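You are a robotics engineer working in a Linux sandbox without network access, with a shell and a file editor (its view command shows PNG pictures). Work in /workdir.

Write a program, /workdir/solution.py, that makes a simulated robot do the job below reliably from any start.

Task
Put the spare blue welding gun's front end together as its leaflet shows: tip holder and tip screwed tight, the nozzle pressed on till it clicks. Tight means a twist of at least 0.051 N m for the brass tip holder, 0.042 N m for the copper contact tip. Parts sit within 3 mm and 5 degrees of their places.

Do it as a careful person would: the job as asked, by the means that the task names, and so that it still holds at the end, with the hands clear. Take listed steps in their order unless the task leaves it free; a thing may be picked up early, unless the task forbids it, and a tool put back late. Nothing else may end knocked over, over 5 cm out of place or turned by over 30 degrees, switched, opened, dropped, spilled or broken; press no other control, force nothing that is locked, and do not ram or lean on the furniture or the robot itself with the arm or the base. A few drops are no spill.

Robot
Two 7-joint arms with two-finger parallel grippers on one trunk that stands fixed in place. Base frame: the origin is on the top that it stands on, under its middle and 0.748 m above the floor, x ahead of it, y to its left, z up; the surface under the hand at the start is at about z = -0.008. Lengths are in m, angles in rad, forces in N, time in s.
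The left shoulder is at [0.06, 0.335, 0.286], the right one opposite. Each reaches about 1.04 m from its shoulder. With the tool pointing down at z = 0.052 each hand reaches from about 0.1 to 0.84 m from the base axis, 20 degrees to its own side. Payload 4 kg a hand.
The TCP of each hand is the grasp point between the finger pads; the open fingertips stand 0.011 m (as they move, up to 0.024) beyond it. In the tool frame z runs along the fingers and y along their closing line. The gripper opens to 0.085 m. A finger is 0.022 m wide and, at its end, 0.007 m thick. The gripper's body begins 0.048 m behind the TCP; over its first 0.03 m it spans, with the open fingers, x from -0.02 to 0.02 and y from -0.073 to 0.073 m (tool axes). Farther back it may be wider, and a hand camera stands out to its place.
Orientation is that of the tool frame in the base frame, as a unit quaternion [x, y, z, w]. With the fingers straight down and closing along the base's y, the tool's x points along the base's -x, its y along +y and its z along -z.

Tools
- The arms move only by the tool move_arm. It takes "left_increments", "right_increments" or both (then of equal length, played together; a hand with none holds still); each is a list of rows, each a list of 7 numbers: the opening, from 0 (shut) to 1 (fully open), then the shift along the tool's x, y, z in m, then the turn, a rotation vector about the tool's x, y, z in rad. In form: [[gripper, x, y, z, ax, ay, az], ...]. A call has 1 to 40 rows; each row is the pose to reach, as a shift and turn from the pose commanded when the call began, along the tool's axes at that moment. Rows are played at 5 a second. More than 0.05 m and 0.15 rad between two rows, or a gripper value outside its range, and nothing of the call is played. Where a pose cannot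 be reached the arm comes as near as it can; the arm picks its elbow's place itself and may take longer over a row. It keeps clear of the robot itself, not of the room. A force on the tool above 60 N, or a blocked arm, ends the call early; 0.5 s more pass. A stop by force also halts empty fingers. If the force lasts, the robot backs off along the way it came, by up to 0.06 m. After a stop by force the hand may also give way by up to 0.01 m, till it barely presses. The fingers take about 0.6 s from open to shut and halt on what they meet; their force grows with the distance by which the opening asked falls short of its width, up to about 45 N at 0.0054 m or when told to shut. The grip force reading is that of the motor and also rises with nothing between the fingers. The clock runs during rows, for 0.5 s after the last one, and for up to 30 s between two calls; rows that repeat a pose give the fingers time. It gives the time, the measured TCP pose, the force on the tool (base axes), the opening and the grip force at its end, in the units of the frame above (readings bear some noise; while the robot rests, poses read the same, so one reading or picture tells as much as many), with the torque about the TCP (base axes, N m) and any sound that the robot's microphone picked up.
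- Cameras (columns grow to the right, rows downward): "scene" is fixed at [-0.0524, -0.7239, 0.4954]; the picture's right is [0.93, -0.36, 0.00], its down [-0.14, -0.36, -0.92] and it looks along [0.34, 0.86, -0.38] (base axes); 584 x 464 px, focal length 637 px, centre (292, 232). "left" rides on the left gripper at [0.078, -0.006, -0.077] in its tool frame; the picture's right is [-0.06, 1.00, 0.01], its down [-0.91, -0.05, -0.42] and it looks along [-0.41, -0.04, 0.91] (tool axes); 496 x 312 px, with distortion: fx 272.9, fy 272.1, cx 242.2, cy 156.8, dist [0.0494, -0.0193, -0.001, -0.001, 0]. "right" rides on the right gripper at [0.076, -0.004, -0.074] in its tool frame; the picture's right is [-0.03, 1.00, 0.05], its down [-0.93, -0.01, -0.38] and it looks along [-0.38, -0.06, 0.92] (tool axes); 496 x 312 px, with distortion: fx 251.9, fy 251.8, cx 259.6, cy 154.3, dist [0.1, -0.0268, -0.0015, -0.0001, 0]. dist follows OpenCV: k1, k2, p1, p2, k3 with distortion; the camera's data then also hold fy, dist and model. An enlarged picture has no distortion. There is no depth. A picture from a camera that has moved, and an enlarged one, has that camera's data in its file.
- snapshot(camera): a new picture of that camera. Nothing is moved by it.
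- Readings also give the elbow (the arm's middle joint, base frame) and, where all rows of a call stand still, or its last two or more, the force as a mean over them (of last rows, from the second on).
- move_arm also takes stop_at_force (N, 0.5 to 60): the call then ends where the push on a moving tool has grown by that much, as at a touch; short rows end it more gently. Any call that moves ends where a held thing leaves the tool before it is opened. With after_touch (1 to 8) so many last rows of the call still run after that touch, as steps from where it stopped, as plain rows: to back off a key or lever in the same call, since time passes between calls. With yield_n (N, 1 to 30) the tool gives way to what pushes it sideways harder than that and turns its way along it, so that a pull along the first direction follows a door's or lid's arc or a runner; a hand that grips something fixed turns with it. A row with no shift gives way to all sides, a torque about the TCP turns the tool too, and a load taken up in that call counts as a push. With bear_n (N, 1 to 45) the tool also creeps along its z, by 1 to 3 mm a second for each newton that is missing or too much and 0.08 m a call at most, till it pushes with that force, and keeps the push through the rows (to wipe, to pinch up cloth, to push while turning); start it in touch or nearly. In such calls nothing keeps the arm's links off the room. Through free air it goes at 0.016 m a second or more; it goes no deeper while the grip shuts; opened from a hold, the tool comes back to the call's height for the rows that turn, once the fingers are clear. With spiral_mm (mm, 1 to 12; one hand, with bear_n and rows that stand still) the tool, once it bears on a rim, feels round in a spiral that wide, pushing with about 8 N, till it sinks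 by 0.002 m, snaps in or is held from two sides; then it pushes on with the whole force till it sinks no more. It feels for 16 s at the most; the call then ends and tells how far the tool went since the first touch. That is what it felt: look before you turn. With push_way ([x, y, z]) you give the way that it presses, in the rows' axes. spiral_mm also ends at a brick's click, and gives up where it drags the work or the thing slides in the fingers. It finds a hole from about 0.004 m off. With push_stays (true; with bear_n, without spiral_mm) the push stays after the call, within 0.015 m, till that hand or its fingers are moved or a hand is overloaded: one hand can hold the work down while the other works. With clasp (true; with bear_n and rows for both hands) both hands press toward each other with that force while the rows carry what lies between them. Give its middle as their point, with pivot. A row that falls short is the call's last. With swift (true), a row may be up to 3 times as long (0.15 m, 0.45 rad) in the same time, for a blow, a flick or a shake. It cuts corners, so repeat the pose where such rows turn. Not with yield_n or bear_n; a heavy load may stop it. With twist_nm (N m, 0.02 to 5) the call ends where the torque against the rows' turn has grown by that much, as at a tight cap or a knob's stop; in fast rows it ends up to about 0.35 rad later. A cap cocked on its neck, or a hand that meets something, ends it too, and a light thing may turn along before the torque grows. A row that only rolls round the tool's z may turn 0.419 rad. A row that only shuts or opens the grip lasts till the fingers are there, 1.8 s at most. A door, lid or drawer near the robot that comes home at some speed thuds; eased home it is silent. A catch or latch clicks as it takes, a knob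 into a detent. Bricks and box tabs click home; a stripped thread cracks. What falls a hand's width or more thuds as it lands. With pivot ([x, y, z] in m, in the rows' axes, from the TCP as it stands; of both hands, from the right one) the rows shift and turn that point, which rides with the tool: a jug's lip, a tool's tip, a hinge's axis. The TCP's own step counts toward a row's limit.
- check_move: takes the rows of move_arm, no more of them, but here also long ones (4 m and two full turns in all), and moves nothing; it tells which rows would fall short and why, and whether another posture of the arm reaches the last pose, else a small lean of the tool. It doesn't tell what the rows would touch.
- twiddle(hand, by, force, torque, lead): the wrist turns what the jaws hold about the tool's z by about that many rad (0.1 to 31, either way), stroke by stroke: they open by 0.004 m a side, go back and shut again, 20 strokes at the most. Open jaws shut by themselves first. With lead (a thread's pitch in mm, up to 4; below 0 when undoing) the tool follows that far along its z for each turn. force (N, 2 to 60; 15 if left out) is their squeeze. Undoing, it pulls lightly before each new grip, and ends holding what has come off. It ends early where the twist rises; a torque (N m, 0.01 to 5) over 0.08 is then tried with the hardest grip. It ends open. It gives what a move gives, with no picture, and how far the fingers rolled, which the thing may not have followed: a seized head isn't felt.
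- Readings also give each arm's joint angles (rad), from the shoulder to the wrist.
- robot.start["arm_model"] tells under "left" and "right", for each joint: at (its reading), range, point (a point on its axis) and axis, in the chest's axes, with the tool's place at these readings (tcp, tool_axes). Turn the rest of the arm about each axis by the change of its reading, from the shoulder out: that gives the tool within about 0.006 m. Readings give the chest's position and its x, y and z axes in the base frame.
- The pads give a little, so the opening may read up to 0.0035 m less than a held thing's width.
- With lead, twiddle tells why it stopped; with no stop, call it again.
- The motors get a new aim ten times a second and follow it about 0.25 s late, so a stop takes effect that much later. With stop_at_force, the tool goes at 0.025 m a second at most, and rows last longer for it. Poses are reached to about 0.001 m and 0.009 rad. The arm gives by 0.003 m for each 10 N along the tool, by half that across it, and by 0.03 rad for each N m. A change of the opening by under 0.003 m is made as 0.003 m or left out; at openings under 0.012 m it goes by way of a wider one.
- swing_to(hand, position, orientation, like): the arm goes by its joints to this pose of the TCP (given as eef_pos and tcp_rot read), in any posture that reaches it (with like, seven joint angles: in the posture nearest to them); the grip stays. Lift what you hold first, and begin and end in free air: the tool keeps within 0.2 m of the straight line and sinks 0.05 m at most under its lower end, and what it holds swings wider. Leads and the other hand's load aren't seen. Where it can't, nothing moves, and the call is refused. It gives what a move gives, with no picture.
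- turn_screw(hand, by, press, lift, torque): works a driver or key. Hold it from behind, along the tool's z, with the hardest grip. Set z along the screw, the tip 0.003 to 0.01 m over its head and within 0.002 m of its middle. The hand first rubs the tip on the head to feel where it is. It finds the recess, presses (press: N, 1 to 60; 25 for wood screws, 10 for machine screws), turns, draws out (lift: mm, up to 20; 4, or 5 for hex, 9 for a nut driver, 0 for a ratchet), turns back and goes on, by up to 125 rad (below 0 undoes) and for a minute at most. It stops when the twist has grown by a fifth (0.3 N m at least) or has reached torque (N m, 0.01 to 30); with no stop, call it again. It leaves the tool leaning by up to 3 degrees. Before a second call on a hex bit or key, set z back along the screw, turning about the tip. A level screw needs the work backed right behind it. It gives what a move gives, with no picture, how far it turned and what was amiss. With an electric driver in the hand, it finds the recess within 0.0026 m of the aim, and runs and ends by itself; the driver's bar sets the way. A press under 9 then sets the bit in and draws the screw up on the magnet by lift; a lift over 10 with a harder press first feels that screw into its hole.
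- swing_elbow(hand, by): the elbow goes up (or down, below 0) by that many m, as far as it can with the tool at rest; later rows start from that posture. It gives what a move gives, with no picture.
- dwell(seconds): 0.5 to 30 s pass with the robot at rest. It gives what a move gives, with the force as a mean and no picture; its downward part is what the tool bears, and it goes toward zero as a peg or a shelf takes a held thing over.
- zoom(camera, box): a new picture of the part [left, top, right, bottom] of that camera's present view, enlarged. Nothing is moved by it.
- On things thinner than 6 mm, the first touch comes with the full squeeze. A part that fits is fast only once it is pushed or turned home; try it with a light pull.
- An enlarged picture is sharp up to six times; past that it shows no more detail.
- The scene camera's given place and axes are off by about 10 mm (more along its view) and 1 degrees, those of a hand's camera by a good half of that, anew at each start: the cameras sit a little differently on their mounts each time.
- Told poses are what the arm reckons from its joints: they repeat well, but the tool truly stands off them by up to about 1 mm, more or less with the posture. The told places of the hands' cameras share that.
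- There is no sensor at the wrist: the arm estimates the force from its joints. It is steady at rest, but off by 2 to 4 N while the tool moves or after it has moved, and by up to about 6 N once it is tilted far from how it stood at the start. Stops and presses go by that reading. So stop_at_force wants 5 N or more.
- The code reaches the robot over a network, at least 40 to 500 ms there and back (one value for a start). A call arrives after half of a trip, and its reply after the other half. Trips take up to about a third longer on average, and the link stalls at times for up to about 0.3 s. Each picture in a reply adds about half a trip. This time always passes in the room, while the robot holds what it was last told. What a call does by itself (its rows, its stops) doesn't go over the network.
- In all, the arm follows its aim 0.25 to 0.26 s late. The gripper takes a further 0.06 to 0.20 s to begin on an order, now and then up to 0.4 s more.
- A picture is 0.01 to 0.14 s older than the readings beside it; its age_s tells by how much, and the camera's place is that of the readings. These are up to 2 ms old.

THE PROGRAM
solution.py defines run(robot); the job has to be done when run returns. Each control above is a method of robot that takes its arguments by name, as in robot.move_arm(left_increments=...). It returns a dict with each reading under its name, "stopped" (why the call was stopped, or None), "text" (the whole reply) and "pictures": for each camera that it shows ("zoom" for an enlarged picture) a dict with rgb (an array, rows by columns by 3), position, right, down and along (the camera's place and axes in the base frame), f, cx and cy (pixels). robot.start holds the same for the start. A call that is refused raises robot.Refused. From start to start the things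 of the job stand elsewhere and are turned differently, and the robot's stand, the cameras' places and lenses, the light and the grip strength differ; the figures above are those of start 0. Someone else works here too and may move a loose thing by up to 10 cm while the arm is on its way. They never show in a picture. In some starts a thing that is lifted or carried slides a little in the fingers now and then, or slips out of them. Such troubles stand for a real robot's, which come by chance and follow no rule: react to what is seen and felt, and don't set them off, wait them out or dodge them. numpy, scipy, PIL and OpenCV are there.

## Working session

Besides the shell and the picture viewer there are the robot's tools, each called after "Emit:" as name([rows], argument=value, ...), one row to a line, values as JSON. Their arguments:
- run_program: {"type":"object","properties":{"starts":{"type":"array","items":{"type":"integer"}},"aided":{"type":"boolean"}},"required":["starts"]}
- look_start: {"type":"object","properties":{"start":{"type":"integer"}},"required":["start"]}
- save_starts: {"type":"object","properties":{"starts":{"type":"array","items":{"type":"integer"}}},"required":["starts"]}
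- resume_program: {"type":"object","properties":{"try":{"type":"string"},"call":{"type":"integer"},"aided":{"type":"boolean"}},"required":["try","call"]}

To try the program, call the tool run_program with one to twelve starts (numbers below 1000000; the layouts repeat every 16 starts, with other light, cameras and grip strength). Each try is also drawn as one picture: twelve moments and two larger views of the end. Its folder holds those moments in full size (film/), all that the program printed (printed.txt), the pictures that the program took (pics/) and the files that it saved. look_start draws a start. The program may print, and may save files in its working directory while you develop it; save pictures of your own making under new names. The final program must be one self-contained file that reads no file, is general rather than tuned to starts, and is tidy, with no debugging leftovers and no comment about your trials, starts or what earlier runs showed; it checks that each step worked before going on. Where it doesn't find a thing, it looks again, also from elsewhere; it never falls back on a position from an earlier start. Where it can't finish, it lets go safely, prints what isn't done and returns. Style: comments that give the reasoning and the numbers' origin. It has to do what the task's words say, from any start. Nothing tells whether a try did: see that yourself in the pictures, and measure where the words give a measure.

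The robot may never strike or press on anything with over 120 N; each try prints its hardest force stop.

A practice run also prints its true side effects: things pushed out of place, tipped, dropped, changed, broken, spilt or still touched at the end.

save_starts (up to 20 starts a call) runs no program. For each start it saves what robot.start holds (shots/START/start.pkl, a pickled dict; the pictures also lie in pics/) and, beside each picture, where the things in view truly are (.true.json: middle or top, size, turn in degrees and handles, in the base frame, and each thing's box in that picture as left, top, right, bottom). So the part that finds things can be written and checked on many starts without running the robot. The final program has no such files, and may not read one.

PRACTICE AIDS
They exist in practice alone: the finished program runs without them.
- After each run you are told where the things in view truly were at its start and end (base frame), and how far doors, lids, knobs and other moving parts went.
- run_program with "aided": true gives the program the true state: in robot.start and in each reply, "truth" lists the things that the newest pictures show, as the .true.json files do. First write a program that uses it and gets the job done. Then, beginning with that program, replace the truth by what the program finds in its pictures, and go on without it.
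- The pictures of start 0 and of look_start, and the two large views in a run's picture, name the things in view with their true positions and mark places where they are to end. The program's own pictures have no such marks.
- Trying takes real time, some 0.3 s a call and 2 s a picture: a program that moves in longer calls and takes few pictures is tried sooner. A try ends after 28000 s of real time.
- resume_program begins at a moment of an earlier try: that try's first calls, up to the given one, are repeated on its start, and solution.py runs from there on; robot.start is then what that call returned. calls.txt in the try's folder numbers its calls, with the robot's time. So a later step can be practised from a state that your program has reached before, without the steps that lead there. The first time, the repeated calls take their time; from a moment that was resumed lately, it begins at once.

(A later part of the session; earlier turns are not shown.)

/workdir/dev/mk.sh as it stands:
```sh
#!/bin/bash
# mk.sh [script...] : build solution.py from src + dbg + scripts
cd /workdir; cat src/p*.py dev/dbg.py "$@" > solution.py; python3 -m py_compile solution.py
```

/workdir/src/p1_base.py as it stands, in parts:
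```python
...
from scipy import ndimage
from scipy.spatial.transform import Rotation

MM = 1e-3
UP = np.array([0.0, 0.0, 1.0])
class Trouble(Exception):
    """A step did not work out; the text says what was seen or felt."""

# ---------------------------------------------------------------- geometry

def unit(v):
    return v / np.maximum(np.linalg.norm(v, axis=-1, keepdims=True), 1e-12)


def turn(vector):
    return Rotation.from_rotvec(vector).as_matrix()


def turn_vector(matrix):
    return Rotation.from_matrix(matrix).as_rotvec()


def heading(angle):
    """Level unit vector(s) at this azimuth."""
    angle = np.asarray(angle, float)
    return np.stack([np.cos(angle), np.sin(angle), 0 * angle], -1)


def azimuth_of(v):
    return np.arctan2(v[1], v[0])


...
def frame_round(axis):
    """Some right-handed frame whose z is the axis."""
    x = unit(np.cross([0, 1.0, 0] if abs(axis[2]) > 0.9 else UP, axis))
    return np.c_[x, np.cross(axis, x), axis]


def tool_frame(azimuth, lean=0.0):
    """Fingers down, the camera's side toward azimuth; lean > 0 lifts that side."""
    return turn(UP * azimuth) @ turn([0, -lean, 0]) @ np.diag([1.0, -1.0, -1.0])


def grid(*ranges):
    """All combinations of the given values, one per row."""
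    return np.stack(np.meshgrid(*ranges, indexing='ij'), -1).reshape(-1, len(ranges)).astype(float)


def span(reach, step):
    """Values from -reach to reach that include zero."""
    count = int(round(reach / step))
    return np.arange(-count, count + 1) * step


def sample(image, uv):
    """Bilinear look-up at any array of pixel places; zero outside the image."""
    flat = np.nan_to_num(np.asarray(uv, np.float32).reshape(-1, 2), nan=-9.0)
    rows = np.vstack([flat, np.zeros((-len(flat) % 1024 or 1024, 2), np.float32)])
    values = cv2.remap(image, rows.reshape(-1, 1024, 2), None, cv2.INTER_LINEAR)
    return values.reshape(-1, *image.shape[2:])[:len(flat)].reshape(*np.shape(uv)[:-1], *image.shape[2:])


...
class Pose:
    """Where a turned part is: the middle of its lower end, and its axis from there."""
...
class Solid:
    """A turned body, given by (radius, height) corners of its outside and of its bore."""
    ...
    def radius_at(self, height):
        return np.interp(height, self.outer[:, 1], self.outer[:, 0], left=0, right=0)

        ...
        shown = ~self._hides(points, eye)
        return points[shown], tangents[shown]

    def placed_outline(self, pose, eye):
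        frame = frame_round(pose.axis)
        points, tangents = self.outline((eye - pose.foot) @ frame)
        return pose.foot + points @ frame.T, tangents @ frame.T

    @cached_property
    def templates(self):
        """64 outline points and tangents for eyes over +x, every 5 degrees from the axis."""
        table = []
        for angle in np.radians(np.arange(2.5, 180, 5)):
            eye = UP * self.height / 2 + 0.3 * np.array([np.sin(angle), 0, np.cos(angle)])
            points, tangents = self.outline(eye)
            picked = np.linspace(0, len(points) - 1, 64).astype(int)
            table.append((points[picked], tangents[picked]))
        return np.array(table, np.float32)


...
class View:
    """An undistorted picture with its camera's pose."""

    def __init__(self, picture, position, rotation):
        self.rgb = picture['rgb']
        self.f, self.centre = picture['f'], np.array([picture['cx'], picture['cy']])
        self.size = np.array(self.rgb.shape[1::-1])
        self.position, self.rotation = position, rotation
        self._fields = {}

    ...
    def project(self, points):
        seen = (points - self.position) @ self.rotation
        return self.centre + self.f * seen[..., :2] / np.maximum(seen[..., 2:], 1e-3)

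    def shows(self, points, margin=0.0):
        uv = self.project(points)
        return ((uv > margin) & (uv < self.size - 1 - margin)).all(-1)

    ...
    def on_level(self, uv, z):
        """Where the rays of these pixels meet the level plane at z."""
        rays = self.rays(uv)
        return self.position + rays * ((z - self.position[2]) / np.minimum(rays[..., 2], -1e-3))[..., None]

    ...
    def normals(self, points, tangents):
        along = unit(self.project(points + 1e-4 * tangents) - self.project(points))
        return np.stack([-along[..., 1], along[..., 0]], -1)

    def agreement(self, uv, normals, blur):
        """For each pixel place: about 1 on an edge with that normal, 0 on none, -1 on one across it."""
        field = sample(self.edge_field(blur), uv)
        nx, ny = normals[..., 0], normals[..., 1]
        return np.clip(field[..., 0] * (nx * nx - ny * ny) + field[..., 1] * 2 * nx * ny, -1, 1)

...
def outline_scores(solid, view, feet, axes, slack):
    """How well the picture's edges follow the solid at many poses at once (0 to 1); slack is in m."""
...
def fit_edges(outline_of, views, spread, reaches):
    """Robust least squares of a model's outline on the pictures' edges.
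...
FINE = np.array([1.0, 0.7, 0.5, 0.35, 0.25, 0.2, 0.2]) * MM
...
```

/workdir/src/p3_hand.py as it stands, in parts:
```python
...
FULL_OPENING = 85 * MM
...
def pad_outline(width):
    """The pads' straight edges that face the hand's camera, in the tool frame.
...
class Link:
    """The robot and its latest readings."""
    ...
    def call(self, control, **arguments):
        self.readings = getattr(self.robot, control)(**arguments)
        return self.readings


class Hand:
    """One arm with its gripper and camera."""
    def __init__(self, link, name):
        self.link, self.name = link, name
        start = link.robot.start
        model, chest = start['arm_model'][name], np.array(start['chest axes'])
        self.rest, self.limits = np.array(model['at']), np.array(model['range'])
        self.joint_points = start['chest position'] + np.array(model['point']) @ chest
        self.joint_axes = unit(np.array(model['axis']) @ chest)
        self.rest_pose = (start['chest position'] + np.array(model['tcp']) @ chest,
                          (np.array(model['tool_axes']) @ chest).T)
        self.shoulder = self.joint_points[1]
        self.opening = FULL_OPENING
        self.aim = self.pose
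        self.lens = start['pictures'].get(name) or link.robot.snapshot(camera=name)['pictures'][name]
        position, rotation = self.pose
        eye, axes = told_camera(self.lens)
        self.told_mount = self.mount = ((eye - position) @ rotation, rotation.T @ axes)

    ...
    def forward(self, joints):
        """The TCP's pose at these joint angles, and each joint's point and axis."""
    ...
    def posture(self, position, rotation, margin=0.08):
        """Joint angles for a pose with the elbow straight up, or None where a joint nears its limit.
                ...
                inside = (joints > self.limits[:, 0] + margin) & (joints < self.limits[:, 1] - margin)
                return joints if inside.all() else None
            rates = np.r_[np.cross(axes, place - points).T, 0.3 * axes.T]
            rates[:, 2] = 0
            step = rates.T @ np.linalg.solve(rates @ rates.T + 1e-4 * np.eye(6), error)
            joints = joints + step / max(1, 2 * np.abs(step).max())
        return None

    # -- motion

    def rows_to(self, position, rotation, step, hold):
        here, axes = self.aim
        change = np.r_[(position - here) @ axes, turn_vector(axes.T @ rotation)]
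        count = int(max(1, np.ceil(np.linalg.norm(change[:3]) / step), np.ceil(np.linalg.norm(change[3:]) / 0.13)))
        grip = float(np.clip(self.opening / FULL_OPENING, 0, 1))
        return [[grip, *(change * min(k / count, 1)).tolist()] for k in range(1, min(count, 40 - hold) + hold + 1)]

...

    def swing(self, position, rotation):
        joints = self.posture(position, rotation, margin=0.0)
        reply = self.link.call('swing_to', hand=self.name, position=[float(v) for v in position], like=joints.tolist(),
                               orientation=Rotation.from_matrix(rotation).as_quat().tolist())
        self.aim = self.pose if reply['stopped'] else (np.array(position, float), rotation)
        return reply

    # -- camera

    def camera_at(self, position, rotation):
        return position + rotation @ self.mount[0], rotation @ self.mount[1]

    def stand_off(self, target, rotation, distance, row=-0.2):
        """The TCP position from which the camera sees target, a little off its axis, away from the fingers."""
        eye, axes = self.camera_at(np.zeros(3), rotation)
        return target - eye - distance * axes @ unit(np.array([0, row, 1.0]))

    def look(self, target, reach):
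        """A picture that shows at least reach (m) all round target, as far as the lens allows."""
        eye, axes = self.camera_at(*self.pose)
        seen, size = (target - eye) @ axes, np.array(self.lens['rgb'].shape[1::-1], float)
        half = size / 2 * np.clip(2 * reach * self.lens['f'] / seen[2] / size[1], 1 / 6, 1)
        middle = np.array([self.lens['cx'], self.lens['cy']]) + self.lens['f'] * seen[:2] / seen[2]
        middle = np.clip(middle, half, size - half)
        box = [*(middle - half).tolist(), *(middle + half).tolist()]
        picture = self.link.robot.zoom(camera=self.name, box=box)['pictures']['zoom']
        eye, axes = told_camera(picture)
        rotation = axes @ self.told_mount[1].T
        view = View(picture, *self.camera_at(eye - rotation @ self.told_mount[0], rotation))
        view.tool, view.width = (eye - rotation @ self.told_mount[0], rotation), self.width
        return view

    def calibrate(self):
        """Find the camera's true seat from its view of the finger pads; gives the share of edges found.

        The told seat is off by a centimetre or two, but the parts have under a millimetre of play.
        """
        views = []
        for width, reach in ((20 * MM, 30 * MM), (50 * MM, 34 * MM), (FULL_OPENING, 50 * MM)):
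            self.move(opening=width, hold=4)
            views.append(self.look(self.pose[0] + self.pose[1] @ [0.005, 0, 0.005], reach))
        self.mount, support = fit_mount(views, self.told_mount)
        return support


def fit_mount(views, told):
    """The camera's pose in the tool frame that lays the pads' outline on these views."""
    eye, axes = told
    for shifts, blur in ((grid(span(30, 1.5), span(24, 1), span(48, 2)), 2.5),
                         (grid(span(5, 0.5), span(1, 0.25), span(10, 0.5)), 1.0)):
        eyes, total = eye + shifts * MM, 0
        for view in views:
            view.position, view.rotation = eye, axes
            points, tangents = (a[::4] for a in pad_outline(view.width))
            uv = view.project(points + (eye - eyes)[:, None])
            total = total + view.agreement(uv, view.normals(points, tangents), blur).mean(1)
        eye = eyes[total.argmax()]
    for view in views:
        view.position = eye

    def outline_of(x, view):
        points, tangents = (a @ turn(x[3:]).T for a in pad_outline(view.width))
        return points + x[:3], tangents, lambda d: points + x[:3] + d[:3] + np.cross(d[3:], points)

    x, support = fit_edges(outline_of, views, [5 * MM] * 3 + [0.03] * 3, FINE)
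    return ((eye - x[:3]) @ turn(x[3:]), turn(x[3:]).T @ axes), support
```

View /workdir/tmp/a.png

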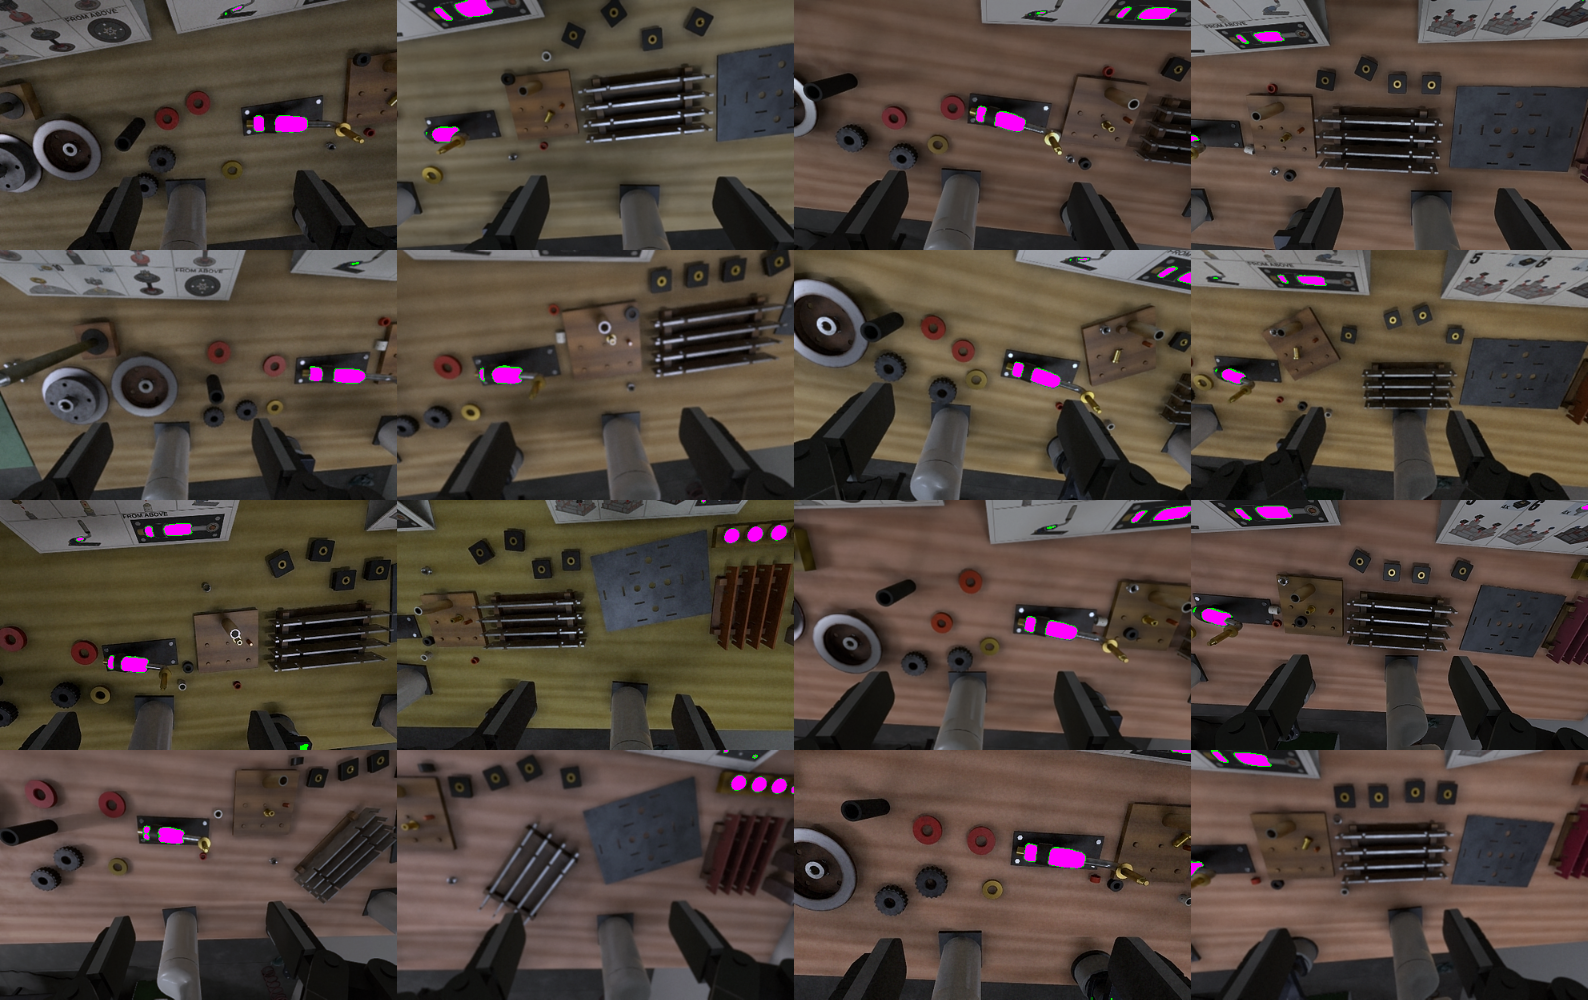

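```bash
cd /workdir && cat > src/p2_kit.py <<'E'

# ---------------------------------------------------------------- the kit
# Profiles are in mm, measured in enlarged pictures. The whole kit comes a few percent larger or
# smaller; that one factor is measured on the gun's neck. Heights on the gun count from its flange.

NECK = Solid([(12.5, -4), (12.5, 0), (5.95, 0), (5.95, 39), (4.7, 40.5), (3.95, 40.5), (3.95, 47.6), (3, 49.3)])
FLANGE_HEIGHT = 115 * MM
BOARD_SIDE, BOARD_HEIGHT, PLATE_HEIGHT = 150 * MM, 14 * MM, 5 * MM


def ring(outer, bore, height):
    return Solid([(outer - 0.4, 0), (outer, 0.4), (outer, height - 0.4), (outer - 0.4, height)],
                 [(bore + 0.8, 0), (bore, 0.8), (bore, height - 0.8), (bore + 0.8, height)])


@dataclass(frozen=True)
class Part:
    name: str
    solid: Solid
    seat: float            # height of its foot on the gun when it is home
    proud: float           # how much higher it rests before it is screwed or pressed
    flank: tuple           # the straight stretch of its side that the pads may hold
    keep: float            # the pads stay this far from its foot, clear of collars and of the gun
    reversible: bool = False
    sunk: float = 0.0      # how deep it stands in the board
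    pitch: float = 0.0     # of its thread, mm
    torque: float = 0.0    # to tighten it with, N m

    def scaled(self, factor):
        mm = factor * MM
        return replace(self, solid=self.solid.scaled(factor), seat=self.seat * mm, proud=self.proud * mm,
                       flank=tuple(h * mm for h in self.flank), keep=self.keep * mm, sunk=self.sunk * mm)


# In the leaflet's order. The torques are twice the least that counts as tight, as the arm only
# estimates them; the holder gets the higher one, so that tightening the tip doesn't move it.
KIT = (
    Part('heat shield', ring(13.5, 6.4, 14), 0, 0, (0.5, 13.5), -12, reversible=True),
    Part('insulator', ring(9.5, 6.4, 12), 14, 0, (0.5, 11.5), -12, reversible=True),
    Part('spring', Solid([(8.9, 0), (8.9, 13.5)], [(6.8, 0), (6.8, 13.5)]), 26, 0, (0.5, 13), -9, reversible=True),
    Part('tip holder', Solid([(9.5, 0), (9.5, 3.5), (9, 4), (6.4, 4), (6.4, 27), (5.45, 28)],
                             [(5, 0), (4.2, 0.8), (4.2, 9), (3.3, 10), (3.3, 27.3), (3.95, 28)]),
         40.5, 5.2, (5, 26.5), 6.5, pitch=1.25, torque=0.11),
    Part('diffuser', ring(9.5, 6.8, 20), 44.5, 0, (0.5, 19.5), -9, reversible=True),
    Part('contact tip', Solid([(2.2, 0), (3, 0.8), (3, 7), (5, 7), (5, 25.7), (2.8, 31)]),
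         61.4, 3.7, (8, 25.5), 7, sunk=7, pitch=1.0, torque=0.085),
    Part('nozzle', Solid([(12.5, 0), (12.5, 58.5), (9.25, 81)], [(10, 0), (10, 58), (7.25, 81)]),
         14, 14.6, (22, 58), 18),
)


def stacked(base, part, height):
    """The outside of base with a part slipped over it, its foot at that height."""
    low, high = height + part.sunk, height + part.solid.height
    own = part.solid.outer[part.solid.outer[:, 1] >= part.sunk - 1e-6] + [0, height]
    corners = [base.outer[base.outer[:, 1] < low - 0.05 * MM], [[base.radius_at(low - 0.05 * MM), low]], own]
    if base.height > high + 0.5 * MM:
        corners += [[[base.radius_at(high + 0.05 * MM), high]], base.outer[base.outer[:, 1] > high + 0.05 * MM]]
        bore = base.bore
    else:
        bore = part.solid.bore[-2:] + [0, height]
    corners = np.vstack(corners)
    return Solid(corners[corners[:, 0] > 0], bore, 1.0)

E
python3 - <<'E'
s=open('src/p3_hand.py').read()
a=s.index("    # -- motion"); b=s.index("    # -- camera")
s=s[:a]+'''    def boxes(self, width):
        """The hand's bulk in the tool frame, one box a row: x and y limits, front z, and the room wished.

        From the fingertips back: pads, their backing, inner links, knuckles, outer links, palm, the
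        box opposite the camera, the camera, the gripper's base and the wrist (mm, from pictures).
        Every box runs back to the wrist joint, so it also covers the way in along the fingers.
        """
        half, (x, y, z) = width / 2 / MM, self.mount[0] / MM
        even = [(11, half + 7, 24.2, 3), (11, half + 13, 18, 4), (20, half + 22, -6, 8), (14, half + 32, -14, 10),
                (20, half + 42, -27, 12), (21, 73, -42, 12), (40, 40, -96, 15)]
        odd = [(-54, 0, -35, 35, -78, 15), (0, x + 24, y - 20, y + 20, z + 3, 15), (-50, 80, -50, 50, -130, 20)]
        return np.array([(-a, a, -b, b, front, wish) for a, b, front, wish in even] + odd) * MM

    # -- motion

    def rows_to(self, position, rotation, step, hold):
        here, axes = self.aim
        change = np.r_[(position - here) @ axes, turn_vector(axes.T @ rotation)]
        count = max(1, np.linalg.norm(change[:3]) / step, np.linalg.norm(change[3:]) / 0.13)
        count = min(int(np.ceil(count)), 40 - hold)
        grip = float(np.clip(self.opening / FULL_OPENING, 0, 1))
        return [[grip, *(change * min(k / count, 1)).tolist()] for k in range(1, count + hold + 1)]

    def move(self, position=None, rotation=None, opening=None, step=25 * MM, hold=1, **options):
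        """Go in a straight line. Rows count from the commanded pose, so that is what is kept track of."""
        position = self.aim[0] if position is None else np.array(position, float)
        rotation = self.aim[1] if rotation is None else rotation
        if opening is not None:
            self.opening = opening
        rows = self.rows_to(position, rotation, step, hold)
        reply = self.link.call('move_arm', **{f'{self.name}_increments': rows}, **options)
        strayed = np.linalg.norm(self.pose[0] - position) > 5 * MM
        self.aim = self.pose if reply['stopped'] or strayed or 'bear_n' in options else (position, rotation)
        self.check_load()
        return reply

    def swing(self, position, rotation):
        joints = self.posture(position, rotation, margin=0.0)
        reply = self.link.call('swing_to', hand=self.name, position=[float(v) for v in position], like=joints.tolist(),
                               orientation=Rotation.from_matrix(rotation).as_quat().tolist())
        self.aim = self.pose if reply['stopped'] else (np.array(position, float), rotation)
        self.check_load()
        return reply

    def check_load(self):
        if self.load and self.width < self.opening + 1.2 * MM:
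            self.load = None
            raise Dropped(self.pose[0])

'''+s[b:]
s=s.replace("""        self.opening = FULL_OPENING
        self.aim = self.pose
""","""        self.opening, self.aim, self.load, self.grey = self.width, self.pose, None, np.ones(3)
""")
s=s.replace("""        self.readings = getattr(self.robot, control)(**arguments)
        return self.readings""","""        try:
            self.readings = getattr(self.robot, control)(**arguments)
        except self.robot.Refused as refusal:
            raise Trouble(f'{control} was refused: {refusal}') from None
        return self.readings""")
s=s.replace("""        view = View(picture, *self.camera_at(eye - rotation @ self.told_mount[0], rotation))
        view.tool, view.width = (eye - rotation @ self.told_mount[0], rotation), self.width
        return view""","""        return View(picture, *self.camera_at(eye - rotation @ self.told_mount[0], rotation), self.grey)""")
a=s.index("    def calibrate(self):")
s=s[:a]+'''    def calibrate(self):
        """Find the camera's true seat, and its colour cast, from its view of the grey finger pads.

        The told seat is off by a centimetre or two, but the parts have under a millimetre of play.
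        Tells whether the pads' outline was found.
        """
        views = {}
        for width, reach in ((20 * MM, 30 * MM), (50 * MM, 34 * MM), (FULL_OPENING, 50 * MM)):
            self.move(opening=width, hold=5)
            views[self.look(self.pose[0] + self.pose[1] @ [0.005, 0, 0.005], reach)] = self.width
        mount, support = fit_mount(views, self.told_mount)
        if support > 0.7:
            view, width = next(iter(views.items()))
            self.mount = view.position, view.rotation = mount
            flanks = grid([11 * MM], np.array([-1, 1]) * (width / 2 + 4 * MM), np.arange(-8, 18) * MM)
            self.grey = np.median(sample(view.rgb.astype(np.float32), view.project(flanks[view.shows(flanks)])), 0)
        return support > 0.7


def fit_mount(views, told):
    """The camera's pose in the tool frame that lays the pads' outline on these views (view: opening)."""
    eye, axes = told
    for shifts, blur in ((grid(span(30, 1.5), span(24, 1), span(48, 2)), 2.5),
                         (grid(span(5, 0.5), span(1, 0.25), span(10, 0.5)), 1.0)):
        eyes, total = eye + shifts * MM, 0
        for view, width in views.items():
            view.position, view.rotation = eye, axes
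            points, tangents = (a[::4] for a in pad_outline(width))
            uv = view.project(points + (eye - eyes)[:, None])
            total = total + view.agreement(uv, view.normals(points, tangents), blur).mean(1)
        eye = eyes[total.argmax()]
    for view in views:
        view.position = eye

    def outline_of(x, view):
        points, tangents = (a @ turn(x[3:]).T for a in pad_outline(views[view]))
        return points + x[:3], tangents, lambda d: points + x[:3] + d[:3] + np.cross(d[3:], points)

    x, support = fit_edges(outline_of, views, [5 * MM] * 3 + [0.03] * 3, FINE)
    return ((eye - x[:3]) @ turn(x[3:]), turn(x[3:]).T @ axes), support

'''
open('src/p3_hand.py','w').write(s)
s=open('src/p1_base.py').read()
s=s.replace('''# ---------------------------------------------------------------- geometry
''','''class Dropped(Trouble):
    def __init__(self, place):
        super().__init__('it slipped out of the fingers')
        self.place = place


# ---------------------------------------------------------------- geometry
''')
s=s.replace("""    def __init__(self, picture, position, rotation):
        self.rgb = picture['rgb']""","""    def __init__(self, picture, position, rotation, grey):
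        self.rgb, self.grey = picture['rgb'], grey""")
s=s.replace('''    @cached_property
    def slopes(self):''','''    @cached_property
    def tints(self):
        """Lightness, redness and yellowness: logarithms, against the grey of the finger pads."""
        logs = np.log(cv2.GaussianBlur(self.rgb.astype(np.float32), (0, 0), 1.0) / self.grey + 0.08)
        return (logs @ np.array([[1 / 3, 1 / 3, 1 / 3], [1, -1, 0], [0, 1, -1]]).T).astype(np.float32)

    @cached_property
    def slopes(self):''')
open('src/p1_base.py','w').write(s.rstrip('\n')+'\n\n')
E
cat > src/p4_bench.py <<'E'

# ---------------------------------------------------------------- the bench

def balls(points, radius):
    """Obstacles are kept as rows of x, y, z and a radius."""
    return np.c_[points, np.broadcast_to(radius, len(points))]


def rod(start, end, radius):
    count = int(np.linalg.norm(np.subtract(end, start)) / (0.4 * radius)) + 2
    return balls(np.linspace(start, end, count), radius)


def skin(solid, pose):
    """Points all over a turned body, 3 mm apart or less."""
    heights = np.arange(solid.outer[0, 1], solid.height, 3 * MM)
    rims = np.vstack([solid.outer, np.c_[solid.radius_at(heights), heights]])
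    points = rims[:, None, :1] * heading(np.arange(24) * np.pi / 12) + rims[:, None, 1:] * UP
    return pose.foot + points.reshape(-1, 3) @ frame_round(pose.axis).T


@dataclass(frozen=True)
class Slab:
    """A flat block on the bench: the middle of its top, its turn and its half sides."""
    top: np.ndarray
    azimuth: float
    half: np.ndarray

    def outside(self, points):
        """How far points lie beyond its sides, seen from above; below zero over it."""
        return (np.abs((points - self.top) @ turn(UP * self.azimuth))[..., :2] - self.half).max(-1)

    def rim(self, count=100):
        corners = np.array([(1, 1, 0), (-1, 1, 0), (-1, -1, 0), (1, -1, 0), (1, 1, 0)]) * [*self.half, 0]
        corners = self.top + corners @ turn(UP * self.azimuth).T
        points = np.linspace(corners[:-1], corners[1:], count, endpoint=False)
        return points.reshape(-1, 3), np.tile(unit(np.diff(corners, axis=0)), (count, 1))

    def surface(self):
        inner = grid(span(self.half[0] - 5 * MM, 9 * MM), span(self.half[1] - 5 * MM, 9 * MM), [0])
        return np.vstack([self.rim()[0], self.top + inner @ turn(UP * self.azimuth).T])


class Bench:
    """What has been seen: the gun, the board, the loose parts and whatever else stands about."""

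    def __init__(self, neck, scale, handle):
        self.neck, self.scale = neck, scale
        self.level = neck.foot[2] - FLANGE_HEIGHT * scale
        self.stack = NECK.scaled(scale)
        self.loose = [part.scaled(scale) for part in KIT]
        self.places, self.board = {}, None
        self.clutter, self.seen = np.zeros((0, 3)), np.zeros((0, 3))
        self.backward = unit((handle - neck.foot) * [1, 1, 0])

        def at(back, down):
            return neck.foot + (self.backward * back - UP * down) * scale * MM

        # Swan neck, handle and clamp (mm back from the flange and down), and the plate that they stand on.
        self.gun = np.vstack([rod(at(0, 8), at(2, 17), 8 * MM), rod(at(2, 17), at(12, 29), 8 * MM),
                              rod(at(12, 29), at(50, 48), 8 * MM), rod(at(60, 53), at(142, 92), 22 * MM)])
        self.plate = Slab(at(67, 115) + UP * PLATE_HEIGHT * scale, azimuth_of(self.backward),
                          np.array([88, 35]) * scale * MM)

    def floor_under(self, points, margin=0.0):
        """The height of whatever is there to stand on, with the slabs taken wider by margin."""
        floor = np.full(np.shape(points)[:-1], self.level)
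        for slab in filter(None, (self.plate, self.board)):
            floor = np.where(slab.outside(points) < margin, slab.top[2], floor)
        return floor

    def strays(self):
        """The clutter's points that none of the known things accounts for."""
        points = self.clutter[self.clutter[:, 2] > self.floor_under(self.clutter, 4 * MM) + 4.5 * MM]
        known = [skin(self.stack, self.neck)] + [skin(part.solid, pose) for part, pose in self.places.items()]
        points = points[cKDTree(np.vstack(known) * [1, 1, 0.5]).query(points * [1, 1, 0.5])[0] > 6 * MM]
        gaps = np.linalg.norm(points[:, None] - self.gun[:, :3], axis=2) - self.gun[:, 3]
        return points[gaps.min(1, initial=1) > 6 * MM]

    def unseen(self):
        """Posts as tall as a leaflet, where the bench ahead of the robot hasn't been looked at."""
        posts = grid(np.arange(0.2, 0.85, 0.06), span(0.9, 0.06), [0])
        if not len(self.seen):
            return np.zeros((0, 4))
        gap = cKDTree(self.seen * [1, 1, 0]).query(posts)[0]
        posts = posts[(gap > 0.06) & (gap < 0.2)]
        return balls(np.vstack([posts + UP * (self.level + z) for z in (0.04, 0.11, 0.18, 0.25)]), 0.04)

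    def obstacles(self, without=None):
        """Everything in the way but one part; the stack on the neck is left out with without=NECK."""
        things = [skin(part.solid, pose) for part, pose in self.places.items() if part is not without]
        things += [slab.surface() for slab in filter(None, (self.plate, self.board))]
        if without is not NECK:
            things.append(skin(self.stack, self.neck))
        # The cameras see less of the bench's width the higher up, so tall things count as wider.
        strays = self.strays()
        radius = 1 * MM + 0.12 * np.maximum(strays[:, 2] - self.level - 0.05, 0)
        return np.vstack([balls(np.vstack(things), 0.3 * MM), self.gun, balls(strays, radius), self.unseen()])


class Space:
    """Tells how much room a hand has among obstacles."""
    HAND_LENGTH = 0.37

    def __init__(self, obstacles, level):
        self.points, self.radii, self.level = obstacles[:, :3].astype(np.float32), obstacles[:, 3], level

    def room(self, boxes, position, rotation, margin=0.0):
        """The tightest gap of any box less the margin, as a share of the room wished for that box."""
        x, y, z = rotation.T.astype(np.float32) @ (self.points - position.astype(np.float32)).T
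        reach = self.radii + margin + 20 * MM
        near = (z < boxes[:, 4].max() + reach) & (np.abs(y) < 0.085 + reach) & (np.abs(x - 0.02) < 0.085 + reach)
        near &= z > -self.HAND_LENGTH - reach
        x, y, z = x[near], y[near], z[near]
        x0, x1, y0, y1, front, wish = boxes.T[..., None]
        beyond = np.maximum([np.maximum(x0 - x, x - x1), np.maximum(y0 - y, y - y1), z - front], 0)
        gaps = (np.sqrt((beyond ** 2).sum(0)) - self.radii[near]).min(1, initial=1, keepdims=True)
        a, b, c = rotation[2]
        lowest = np.minimum(a * x0, a * x1) + np.minimum(b * y0, b * y1) + np.minimum(c * front, -c * self.HAND_LENGTH)
        return float(((np.minimum(gaps, position[2] + lowest - self.level) - margin) / wish).min())

    def clears_forearm(self, hand, joints):
        elbow, _, wrist = hand.forward(joints)[2][3:6]
        tall = self.points[:, 2] + self.radii > min(elbow[2], wrist[2]) - 0.07
        offsets, along = self.points[tall] - wrist, elbow - wrist
        offsets = offsets - np.clip(offsets @ along / (along @ along), 0, 1)[:, None] * along
        return bool((np.linalg.norm(offsets, axis=1) - self.radii[tall] > 0.06).all())


class Arms:
    """Both hands. One works at a time, while the other waits out at its side."""
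    HIGH = 0.36    # TCP height that clears the leaflets, the tallest things here (under 0.29 m)

    def __init__(self, robot):
        link = Link(robot)
        self.hands = [Hand(link, 'left'), Hand(link, 'right')]
        self.bench, self.at_work = None, list(self.hands)

    def other(self, hand):
        return self.hands[hand is self.hands[0]]

    @staticmethod
    def waiting_pose(hand):
        side = np.sign(hand.shoulder[1])
        return hand.shoulder * [1, 1, 0] + 0.38 * heading(side * 1.1) + UP * 0.42, tool_frame(side * 1.1)

    def space(self, without=None):
        """The bench with the robot's own fixed parts: the arms' bases, and the post and its clamp between them."""
        fixed = [rod(hand.shoulder * [1, 1, 0], hand.shoulder, 0.06) for hand in self.hands]
        fixed += [rod([0.035, 0, 0], [0.035, 0, 0.07], 0.055), rod([0, 0, 0.1], [-0.1, 0, 0.7], 0.03)]
        return Space(np.vstack([self.bench.obstacles(without), *fixed]), self.bench.level)

    def withdraw(self, hand):
        self.travel(hand, *self.waiting_pose(hand), alone=False)
        self.at_work = [other for other in self.at_work if other is not hand]

    def travel(self, hand, position, rotation, alone=True):
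        """Up, across and down to a pose, no higher than the things in between call for."""
        if alone:
            if self.other(hand) in self.at_work:
                self.withdraw(self.other(hand))
            self.at_work = [hand]
        up, over = self.route(hand, position, rotation)
        if np.linalg.norm(up - hand.aim[0]) > 2 * MM:
            hand.move(up, hold=0)
        hand.swing(over, rotation)
        if np.linalg.norm(hand.pose[0] - over) > 10 * MM:
            raise Trouble('the arm was stopped on its way')
        if np.linalg.norm(position - over) > 0.1 * MM:
            hand.move(position)
        if np.linalg.norm(hand.pose[0] - position) > 5 * MM:
            raise Trouble('the arm fell short of its goal')

    def route(self, hand, position, rotation):
        ends = (hand.aim, (position, rotation))
        if hand.posture(position, rotation, 0.0) is None:
            raise Trouble('the place is out of reach')
        if self.bench is None:
            return ends[0][0], position
        space, boxes = self.space(), hand.boxes(max(hand.opening, hand.width))
        if hand.load:
            held = skin(hand.load[0].solid, hand.load[1])
            low, high = held.min(0), held.max(0)
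            boxes = np.vstack([boxes, [low[0], high[0], low[1], high[1], high[2], 5 * MM]])
        options = []
        for height in max(ends[0][0][2], position[2]) + np.arange(0, 0.36, 0.03):
            (up, first, leaving), (over, last, arriving) = (self.way_up(hand, space, boxes, *end, height) for end in ends)
            if first is None or last is None:
                continue
            # 15 mm to spare allow for a part that slides in the fingers and for corners cut.
            path = np.linspace(first, last, int(np.abs(last - first).max() / 0.06) + 2)
            across = min(space.room(boxes, *hand.forward(joints)[:2], 15 * MM) for joints in path)
            options.append((min(across, 0) + min(leaving, 0) + min(arriving, 0), height, up, over))
            if across > 0:
                break
        if not options:
            raise Trouble('the arm finds no way there')
        return max(options, key=lambda option: option[:2])[2:]

    @staticmethod
    def way_up(hand, space, boxes, position, rotation, height):
        """The roomier way from a pose to that height, straight up or back along the fingers."""
        rise, best = height - position[2], (position, None, -np.inf)
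        for top in (position - rotation[:, 2] * rise / max(-rotation[2, 2], 0.6), position + UP * rise):
            top[2] = height
            joints = hand.posture(top, rotation, 0.0)
            if joints is not None:
                room = min(space.room(boxes, place, rotation) for place in np.linspace(top, position, int(rise / 0.02) + 1))
                if min(room, 1) >= best[2]:
                    best = top, joints, min(room, 1)
        return best

E
sed -i 's/^from scipy.spatial.transform import Rotation/from scipy.spatial import cKDTree\nfrom scipy.spatial.transform import Rotation/' src/p1_base.py
cat > src/p5_gun.py <<'E'

# ---------------------------------------------------------------- finding the gun

def best_place(solid, views, feet, axes, slack):
    """Of many poses, the one whose outline fits the views best, and its score."""
    scores = np.mean([outline_scores(solid, view, feet, axes, slack) for view in views], 0)
    best = scores.argmax()
    return Pose(feet[best], np.broadcast_to(axes, feet.shape)[best]), float(scores[best])


def blue_patches(view):
    """Middle and direction of each blue patch that is about as large as the gun's handle (110 x 35 mm)."""
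    blue = view.tints[..., 2] + view.tints[..., 1] / 2 < -0.35
    # The clamp's strap cuts the handle in two, so pieces up to 30 mm apart count as one.
    gap = int(30 * MM * view.f / view.position[2]) | 1
    labels, count = ndimage.label(cv2.dilate(blue.astype(np.uint8), np.ones((gap, gap), np.uint8)))
    for label in range(1, count + 1):
        points = view.on_level(np.argwhere(blue & (labels == label))[:, ::-1], 0.05)
        if len(points) > 60:
            spreads, directions = np.linalg.eigh(np.cov(points.T))
            if 12 * MM < np.sqrt(spreads[2]) < 60 * MM and 5 * MM < np.sqrt(spreads[1]) < 25 * MM:
                yield points.mean(0), directions[:, 2]


def look_down(arms, spot, reach, azimuth=0.0, spread=60 * MM, count=3):
    """Views of a spot from high up: one from over it, and count more from round about that place."""
    rotation = tool_frame(azimuth)
    shifts = [np.zeros(3), *(spread * heading(0.4 + np.arange(count) * 2 * np.pi / 3))] if count else [np.zeros(3)]
    for hand in sorted(arms.hands, key=lambda h: abs(h.shoulder[1] - spot[1]) - 0.35 * (h in arms.at_work)):
        middle = hand.stand_off(spot, rotation, arms.HIGH + 0.08 - spot[2], row=-0.25) * [1, 1, 0] + UP * arms.HIGH
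        if all(hand.posture(middle + shift, rotation, 0.2) is not None for shift in shifts):
            arms.travel(hand, middle, rotation)
            views = []
            for shift in shifts:
                hand.move(middle + shift, opening=FULL_OPENING, step=40 * MM, hold=2)
                views.append(hand.look(spot, reach))
            return views
    return []


def neck_beside(arms, handle, direction):
    """Look for the brass neck off either end of a blue patch; gives its rough pose and the kit's size."""
    views = look_down(arms, handle + UP * 0.05, 0.12, (azimuth_of(direction) % np.pi) - np.pi / 2, 80 * MM)
    if not views:
        return None
    handle, direction = min(blue_patches(views[0]), key=lambda patch: np.linalg.norm(patch[0] - handle),
                            default=(handle, direction))
    places = grid(np.r_[-150:-55:2.5, 57.5:151:2.5], span(35, 2.5), [95, 105, 115, 125]) * MM
    feet = handle * [1, 1, 0] + places @ turn(UP * azimuth_of(direction)).T
    scores = np.mean([outline_scores(NECK, view, feet, UP, 1.2 * MM) for view in views], 0)
    found = []
    for index in peaks(feet, scores, 10 * MM, 6):
        for size in (0.93, 1.0, 1.07):
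            near = feet[index] + grid(span(3, 0.75), span(3, 0.75), span(10, 2)) * MM
            found.append((*best_place(NECK.scaled(size), views, near, UP, 0.5 * MM), size))
    pose, score, size = max(found, key=lambda entry: entry[1])
    note('neck rough', pose.foot, score, size)
    return (pose, size, handle) if score > 0.35 else None


def find_gun(arms):
    """Calibrate both cameras, then try the blue things in view. The leaflet with its prints stands farthest."""
    uncalibrated, tried = list(arms.hands), []
    for ahead, aside, azimuth in ((0.36, 0.25, 0.0), (0.30, 0.42, 0.4), (0.48, 0.2, -0.3)):
        patches = []
        for hand in arms.hands:
            side = np.sign(hand.shoulder[1])
            arms.travel(hand, np.array([ahead, side * aside, 0.38]), tool_frame(side * azimuth, 0.08), alone=False)
            if hand in uncalibrated and hand.calibrate():
                uncalibrated.remove(hand)
            patches += blue_patches(hand.look(hand.pose[0] * [1, 1, 0], 1.0))
        arms.at_work = list(arms.hands)
        if uncalibrated:
            continue
        tried.clear()
        for handle, direction in sorted(patches, key=lambda patch: np.hypot(patch[0][0], 0.4 * patch[0][1])):
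            if all(np.linalg.norm(handle - other) > 0.04 for other in tried):
                tried.append(handle)
                found = neck_beside(arms, handle, direction)
                if found:
                    return found
    raise Trouble('the cameras did not find the finger pads' if uncalibrated else 'the blue gun was not found')


def peaks(places, scores, apart, count):
    """Indices of the highest scores whose places lie that far apart."""
    scores, picked = np.array(scores, float), []
    while len(picked) < count and len(scores) and scores.max() > -np.inf:
        picked.append(scores.argmax())
        scores[np.linalg.norm((places - places[picked[-1]])[:, :2], axis=1) < apart] = -np.inf
    return picked

E
cat > dev/dbg.py <<'E'

# ---- dev only
import pickle, sys, time
np.set_printoptions(suppress=True,linewidth=170,precision=4)
TRUTH={}; NPIC=[0]; LOG=open('log.txt','w')
def note(*a):
    print('  #',*[round(float(x),4) if isinstance(x,(float,np.floating)) else x for x in a],file=LOG,flush=True)
_look=Hand.look
def _look2(self,target,reach):
    v=_look(self,target,reach); NPIC[0]+=1; v.n=NPIC[0]
    pickle.dump(dict(rgb=v.rgb,f=v.f,cx=v.centre[0],cy=v.centre[1],position=v.position,rotation=v.rotation,grey=v.grey,tool=self.pose,width=self.width,hand=self.name,told=self.told_mount,mount=self.mount,target=target,truth=dict(TRUTH),who=sys._getframe(1).f_code.co_name),open(f'v{v.n:03d}.pkl','wb'))
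    return v
Hand.look=_look2
class Spy:
    def __init__(s,r): s.r=r; s.start=r.start; s.Refused=r.Refused; s.n=0; s.note(r.start)
    def note(s,o):
        for t in o.get('truth') or []:
            TRUTH[t['name'].split()[-1]]=dict(t,n=s.n); TRUTH[t['name']+str(np.round(t['centre'][:2],2))]=t
    def __getattr__(s,k):
        def f(**kw):
            s.n+=1
            try: o=getattr(s.r,k)(**kw)
            except s.r.Refused as e: print(s.n,k,'REFUSED',e,file=LOG,flush=True); raise
            s.note(o)
            h=kw.get('hand') or kw.get('camera') or ('left' if 'left_increments' in kw else 'right')
            fr=sys._getframe(1); who=[]
            while fr and len(who)<2:
                if fr.f_code.co_name not in('call','move','swing','look','_look2'): who.append(fr.f_code.co_name)
                fr=fr.f_back
            who='<'.join(who)
            x={a:b for a,b in kw.items() if a not in('left_increments','right_increments','hand','camera','like','orientation','position','box','push_way')}
            extra={a:b for a,b in o.items() if not a.startswith(('left_','right_','chest','stopped')) and a not in('text','truth','pictures','time') and b is not None}
            if 'time' in o: print(s.n,o['time'],k[:5],h[0],who,x or '',[round(c*1e3,1) for c in o[h+'_eef_pos']],'F',o[h+'_force'],'w',round(o[h+'_width']*1e3,1),(o['stopped'] or '')[:75],str(extra or '')[:200],file=LOG,flush=True)
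            else: print(s.n,k,h[0],who,'v%d'%(NPIC[0]+1) if k=='zoom' else o['text'][:150],file=LOG,flush=True)
            return o
        return f
E
cat > dev/off.py <<'E'
import glob,pickle,time,sys
for f in sorted(glob.glob('/workdir/src/p*.py')): exec(compile(open(f).read(),f,'exec'))
np.set_printoptions(suppress=True,linewidth=170,precision=4)
VERB=[False]
def note(*a):
    if VERB[0]: print('  #',*[round(float(x),4) if isinstance(x,(float,np.floating)) else x for x in a])
def load(f):
    d=pickle.load(open(f,'rb')); v=View(d,d['position'],d['rotation'],d.get('grey',np.ones(3)*50)); v.tool=d['tool']; v.width=d['width']; v.d=d; return v
def overlay(view,P=None,sc=2,gamma=0.7,col=(0,255,255),im=None):
    if im is None: im=cv2.resize((255*(view.rgb/255.)**gamma).astype('u1'),None,fx=sc,fy=sc,interpolation=cv2.INTER_CUBIC)
    if P is not None:
        for (u,v),c in zip((view.project(P)+.5)*sc,np.broadcast_to(col,(len(P),3))):
            if 0<=u<im.shape[1] and 0<=v<im.shape[0]: im[int(v),int(u)]=c
    return im
def mosaic(ims,cols,name='tmp/a.png'):
    h=max(i.shape[0] for i in ims);w=max(i.shape[1] for i in ims)
    M=np.zeros((h*-(-len(ims)//cols),w*cols,3),'u1')
    for k,i in enumerate(ims): M[k//cols*h:k//cols*h+i.shape[0],k%cols*w:k%cols*w+i.shape[1]]=i
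    cv2.imwrite(name,M[...,::-1])
E
cat > dev/x5.py <<'E'
def run(robot):
    robot=Spy(robot); arms=Arms(robot)
    neck,k,handle=find_gun(arms)
    arms.bench=B=Bench(neck,k,handle)
    c=neck.foot-0.11*B.backward
    H=min(arms.hands,key=lambda h:max(abs(np.linalg.norm((p-h.shoulder)[:2])-0.47) for p in(c,neck.foot)))
    out=azimuth_of(neck.foot-H.shoulder)
    for az,h in((-1.3,.1),(0,.1),(0,.22),(1.3,.1)):
        arms.travel(H,neck.at(h),tool_frame(out+az)); H.look(neck.at(0.02),0.028)
    for x,y in((0.18,.26),(.42,.26),(.42,0),(.18,0),(.18,-.26),(.42,-.26)):
        look_down(arms,np.array([x,neck.foot[1]-0.09+y,B.level]),0.135)
E
dev/mk.sh dev/x5.py
```

```text
(no output)
```

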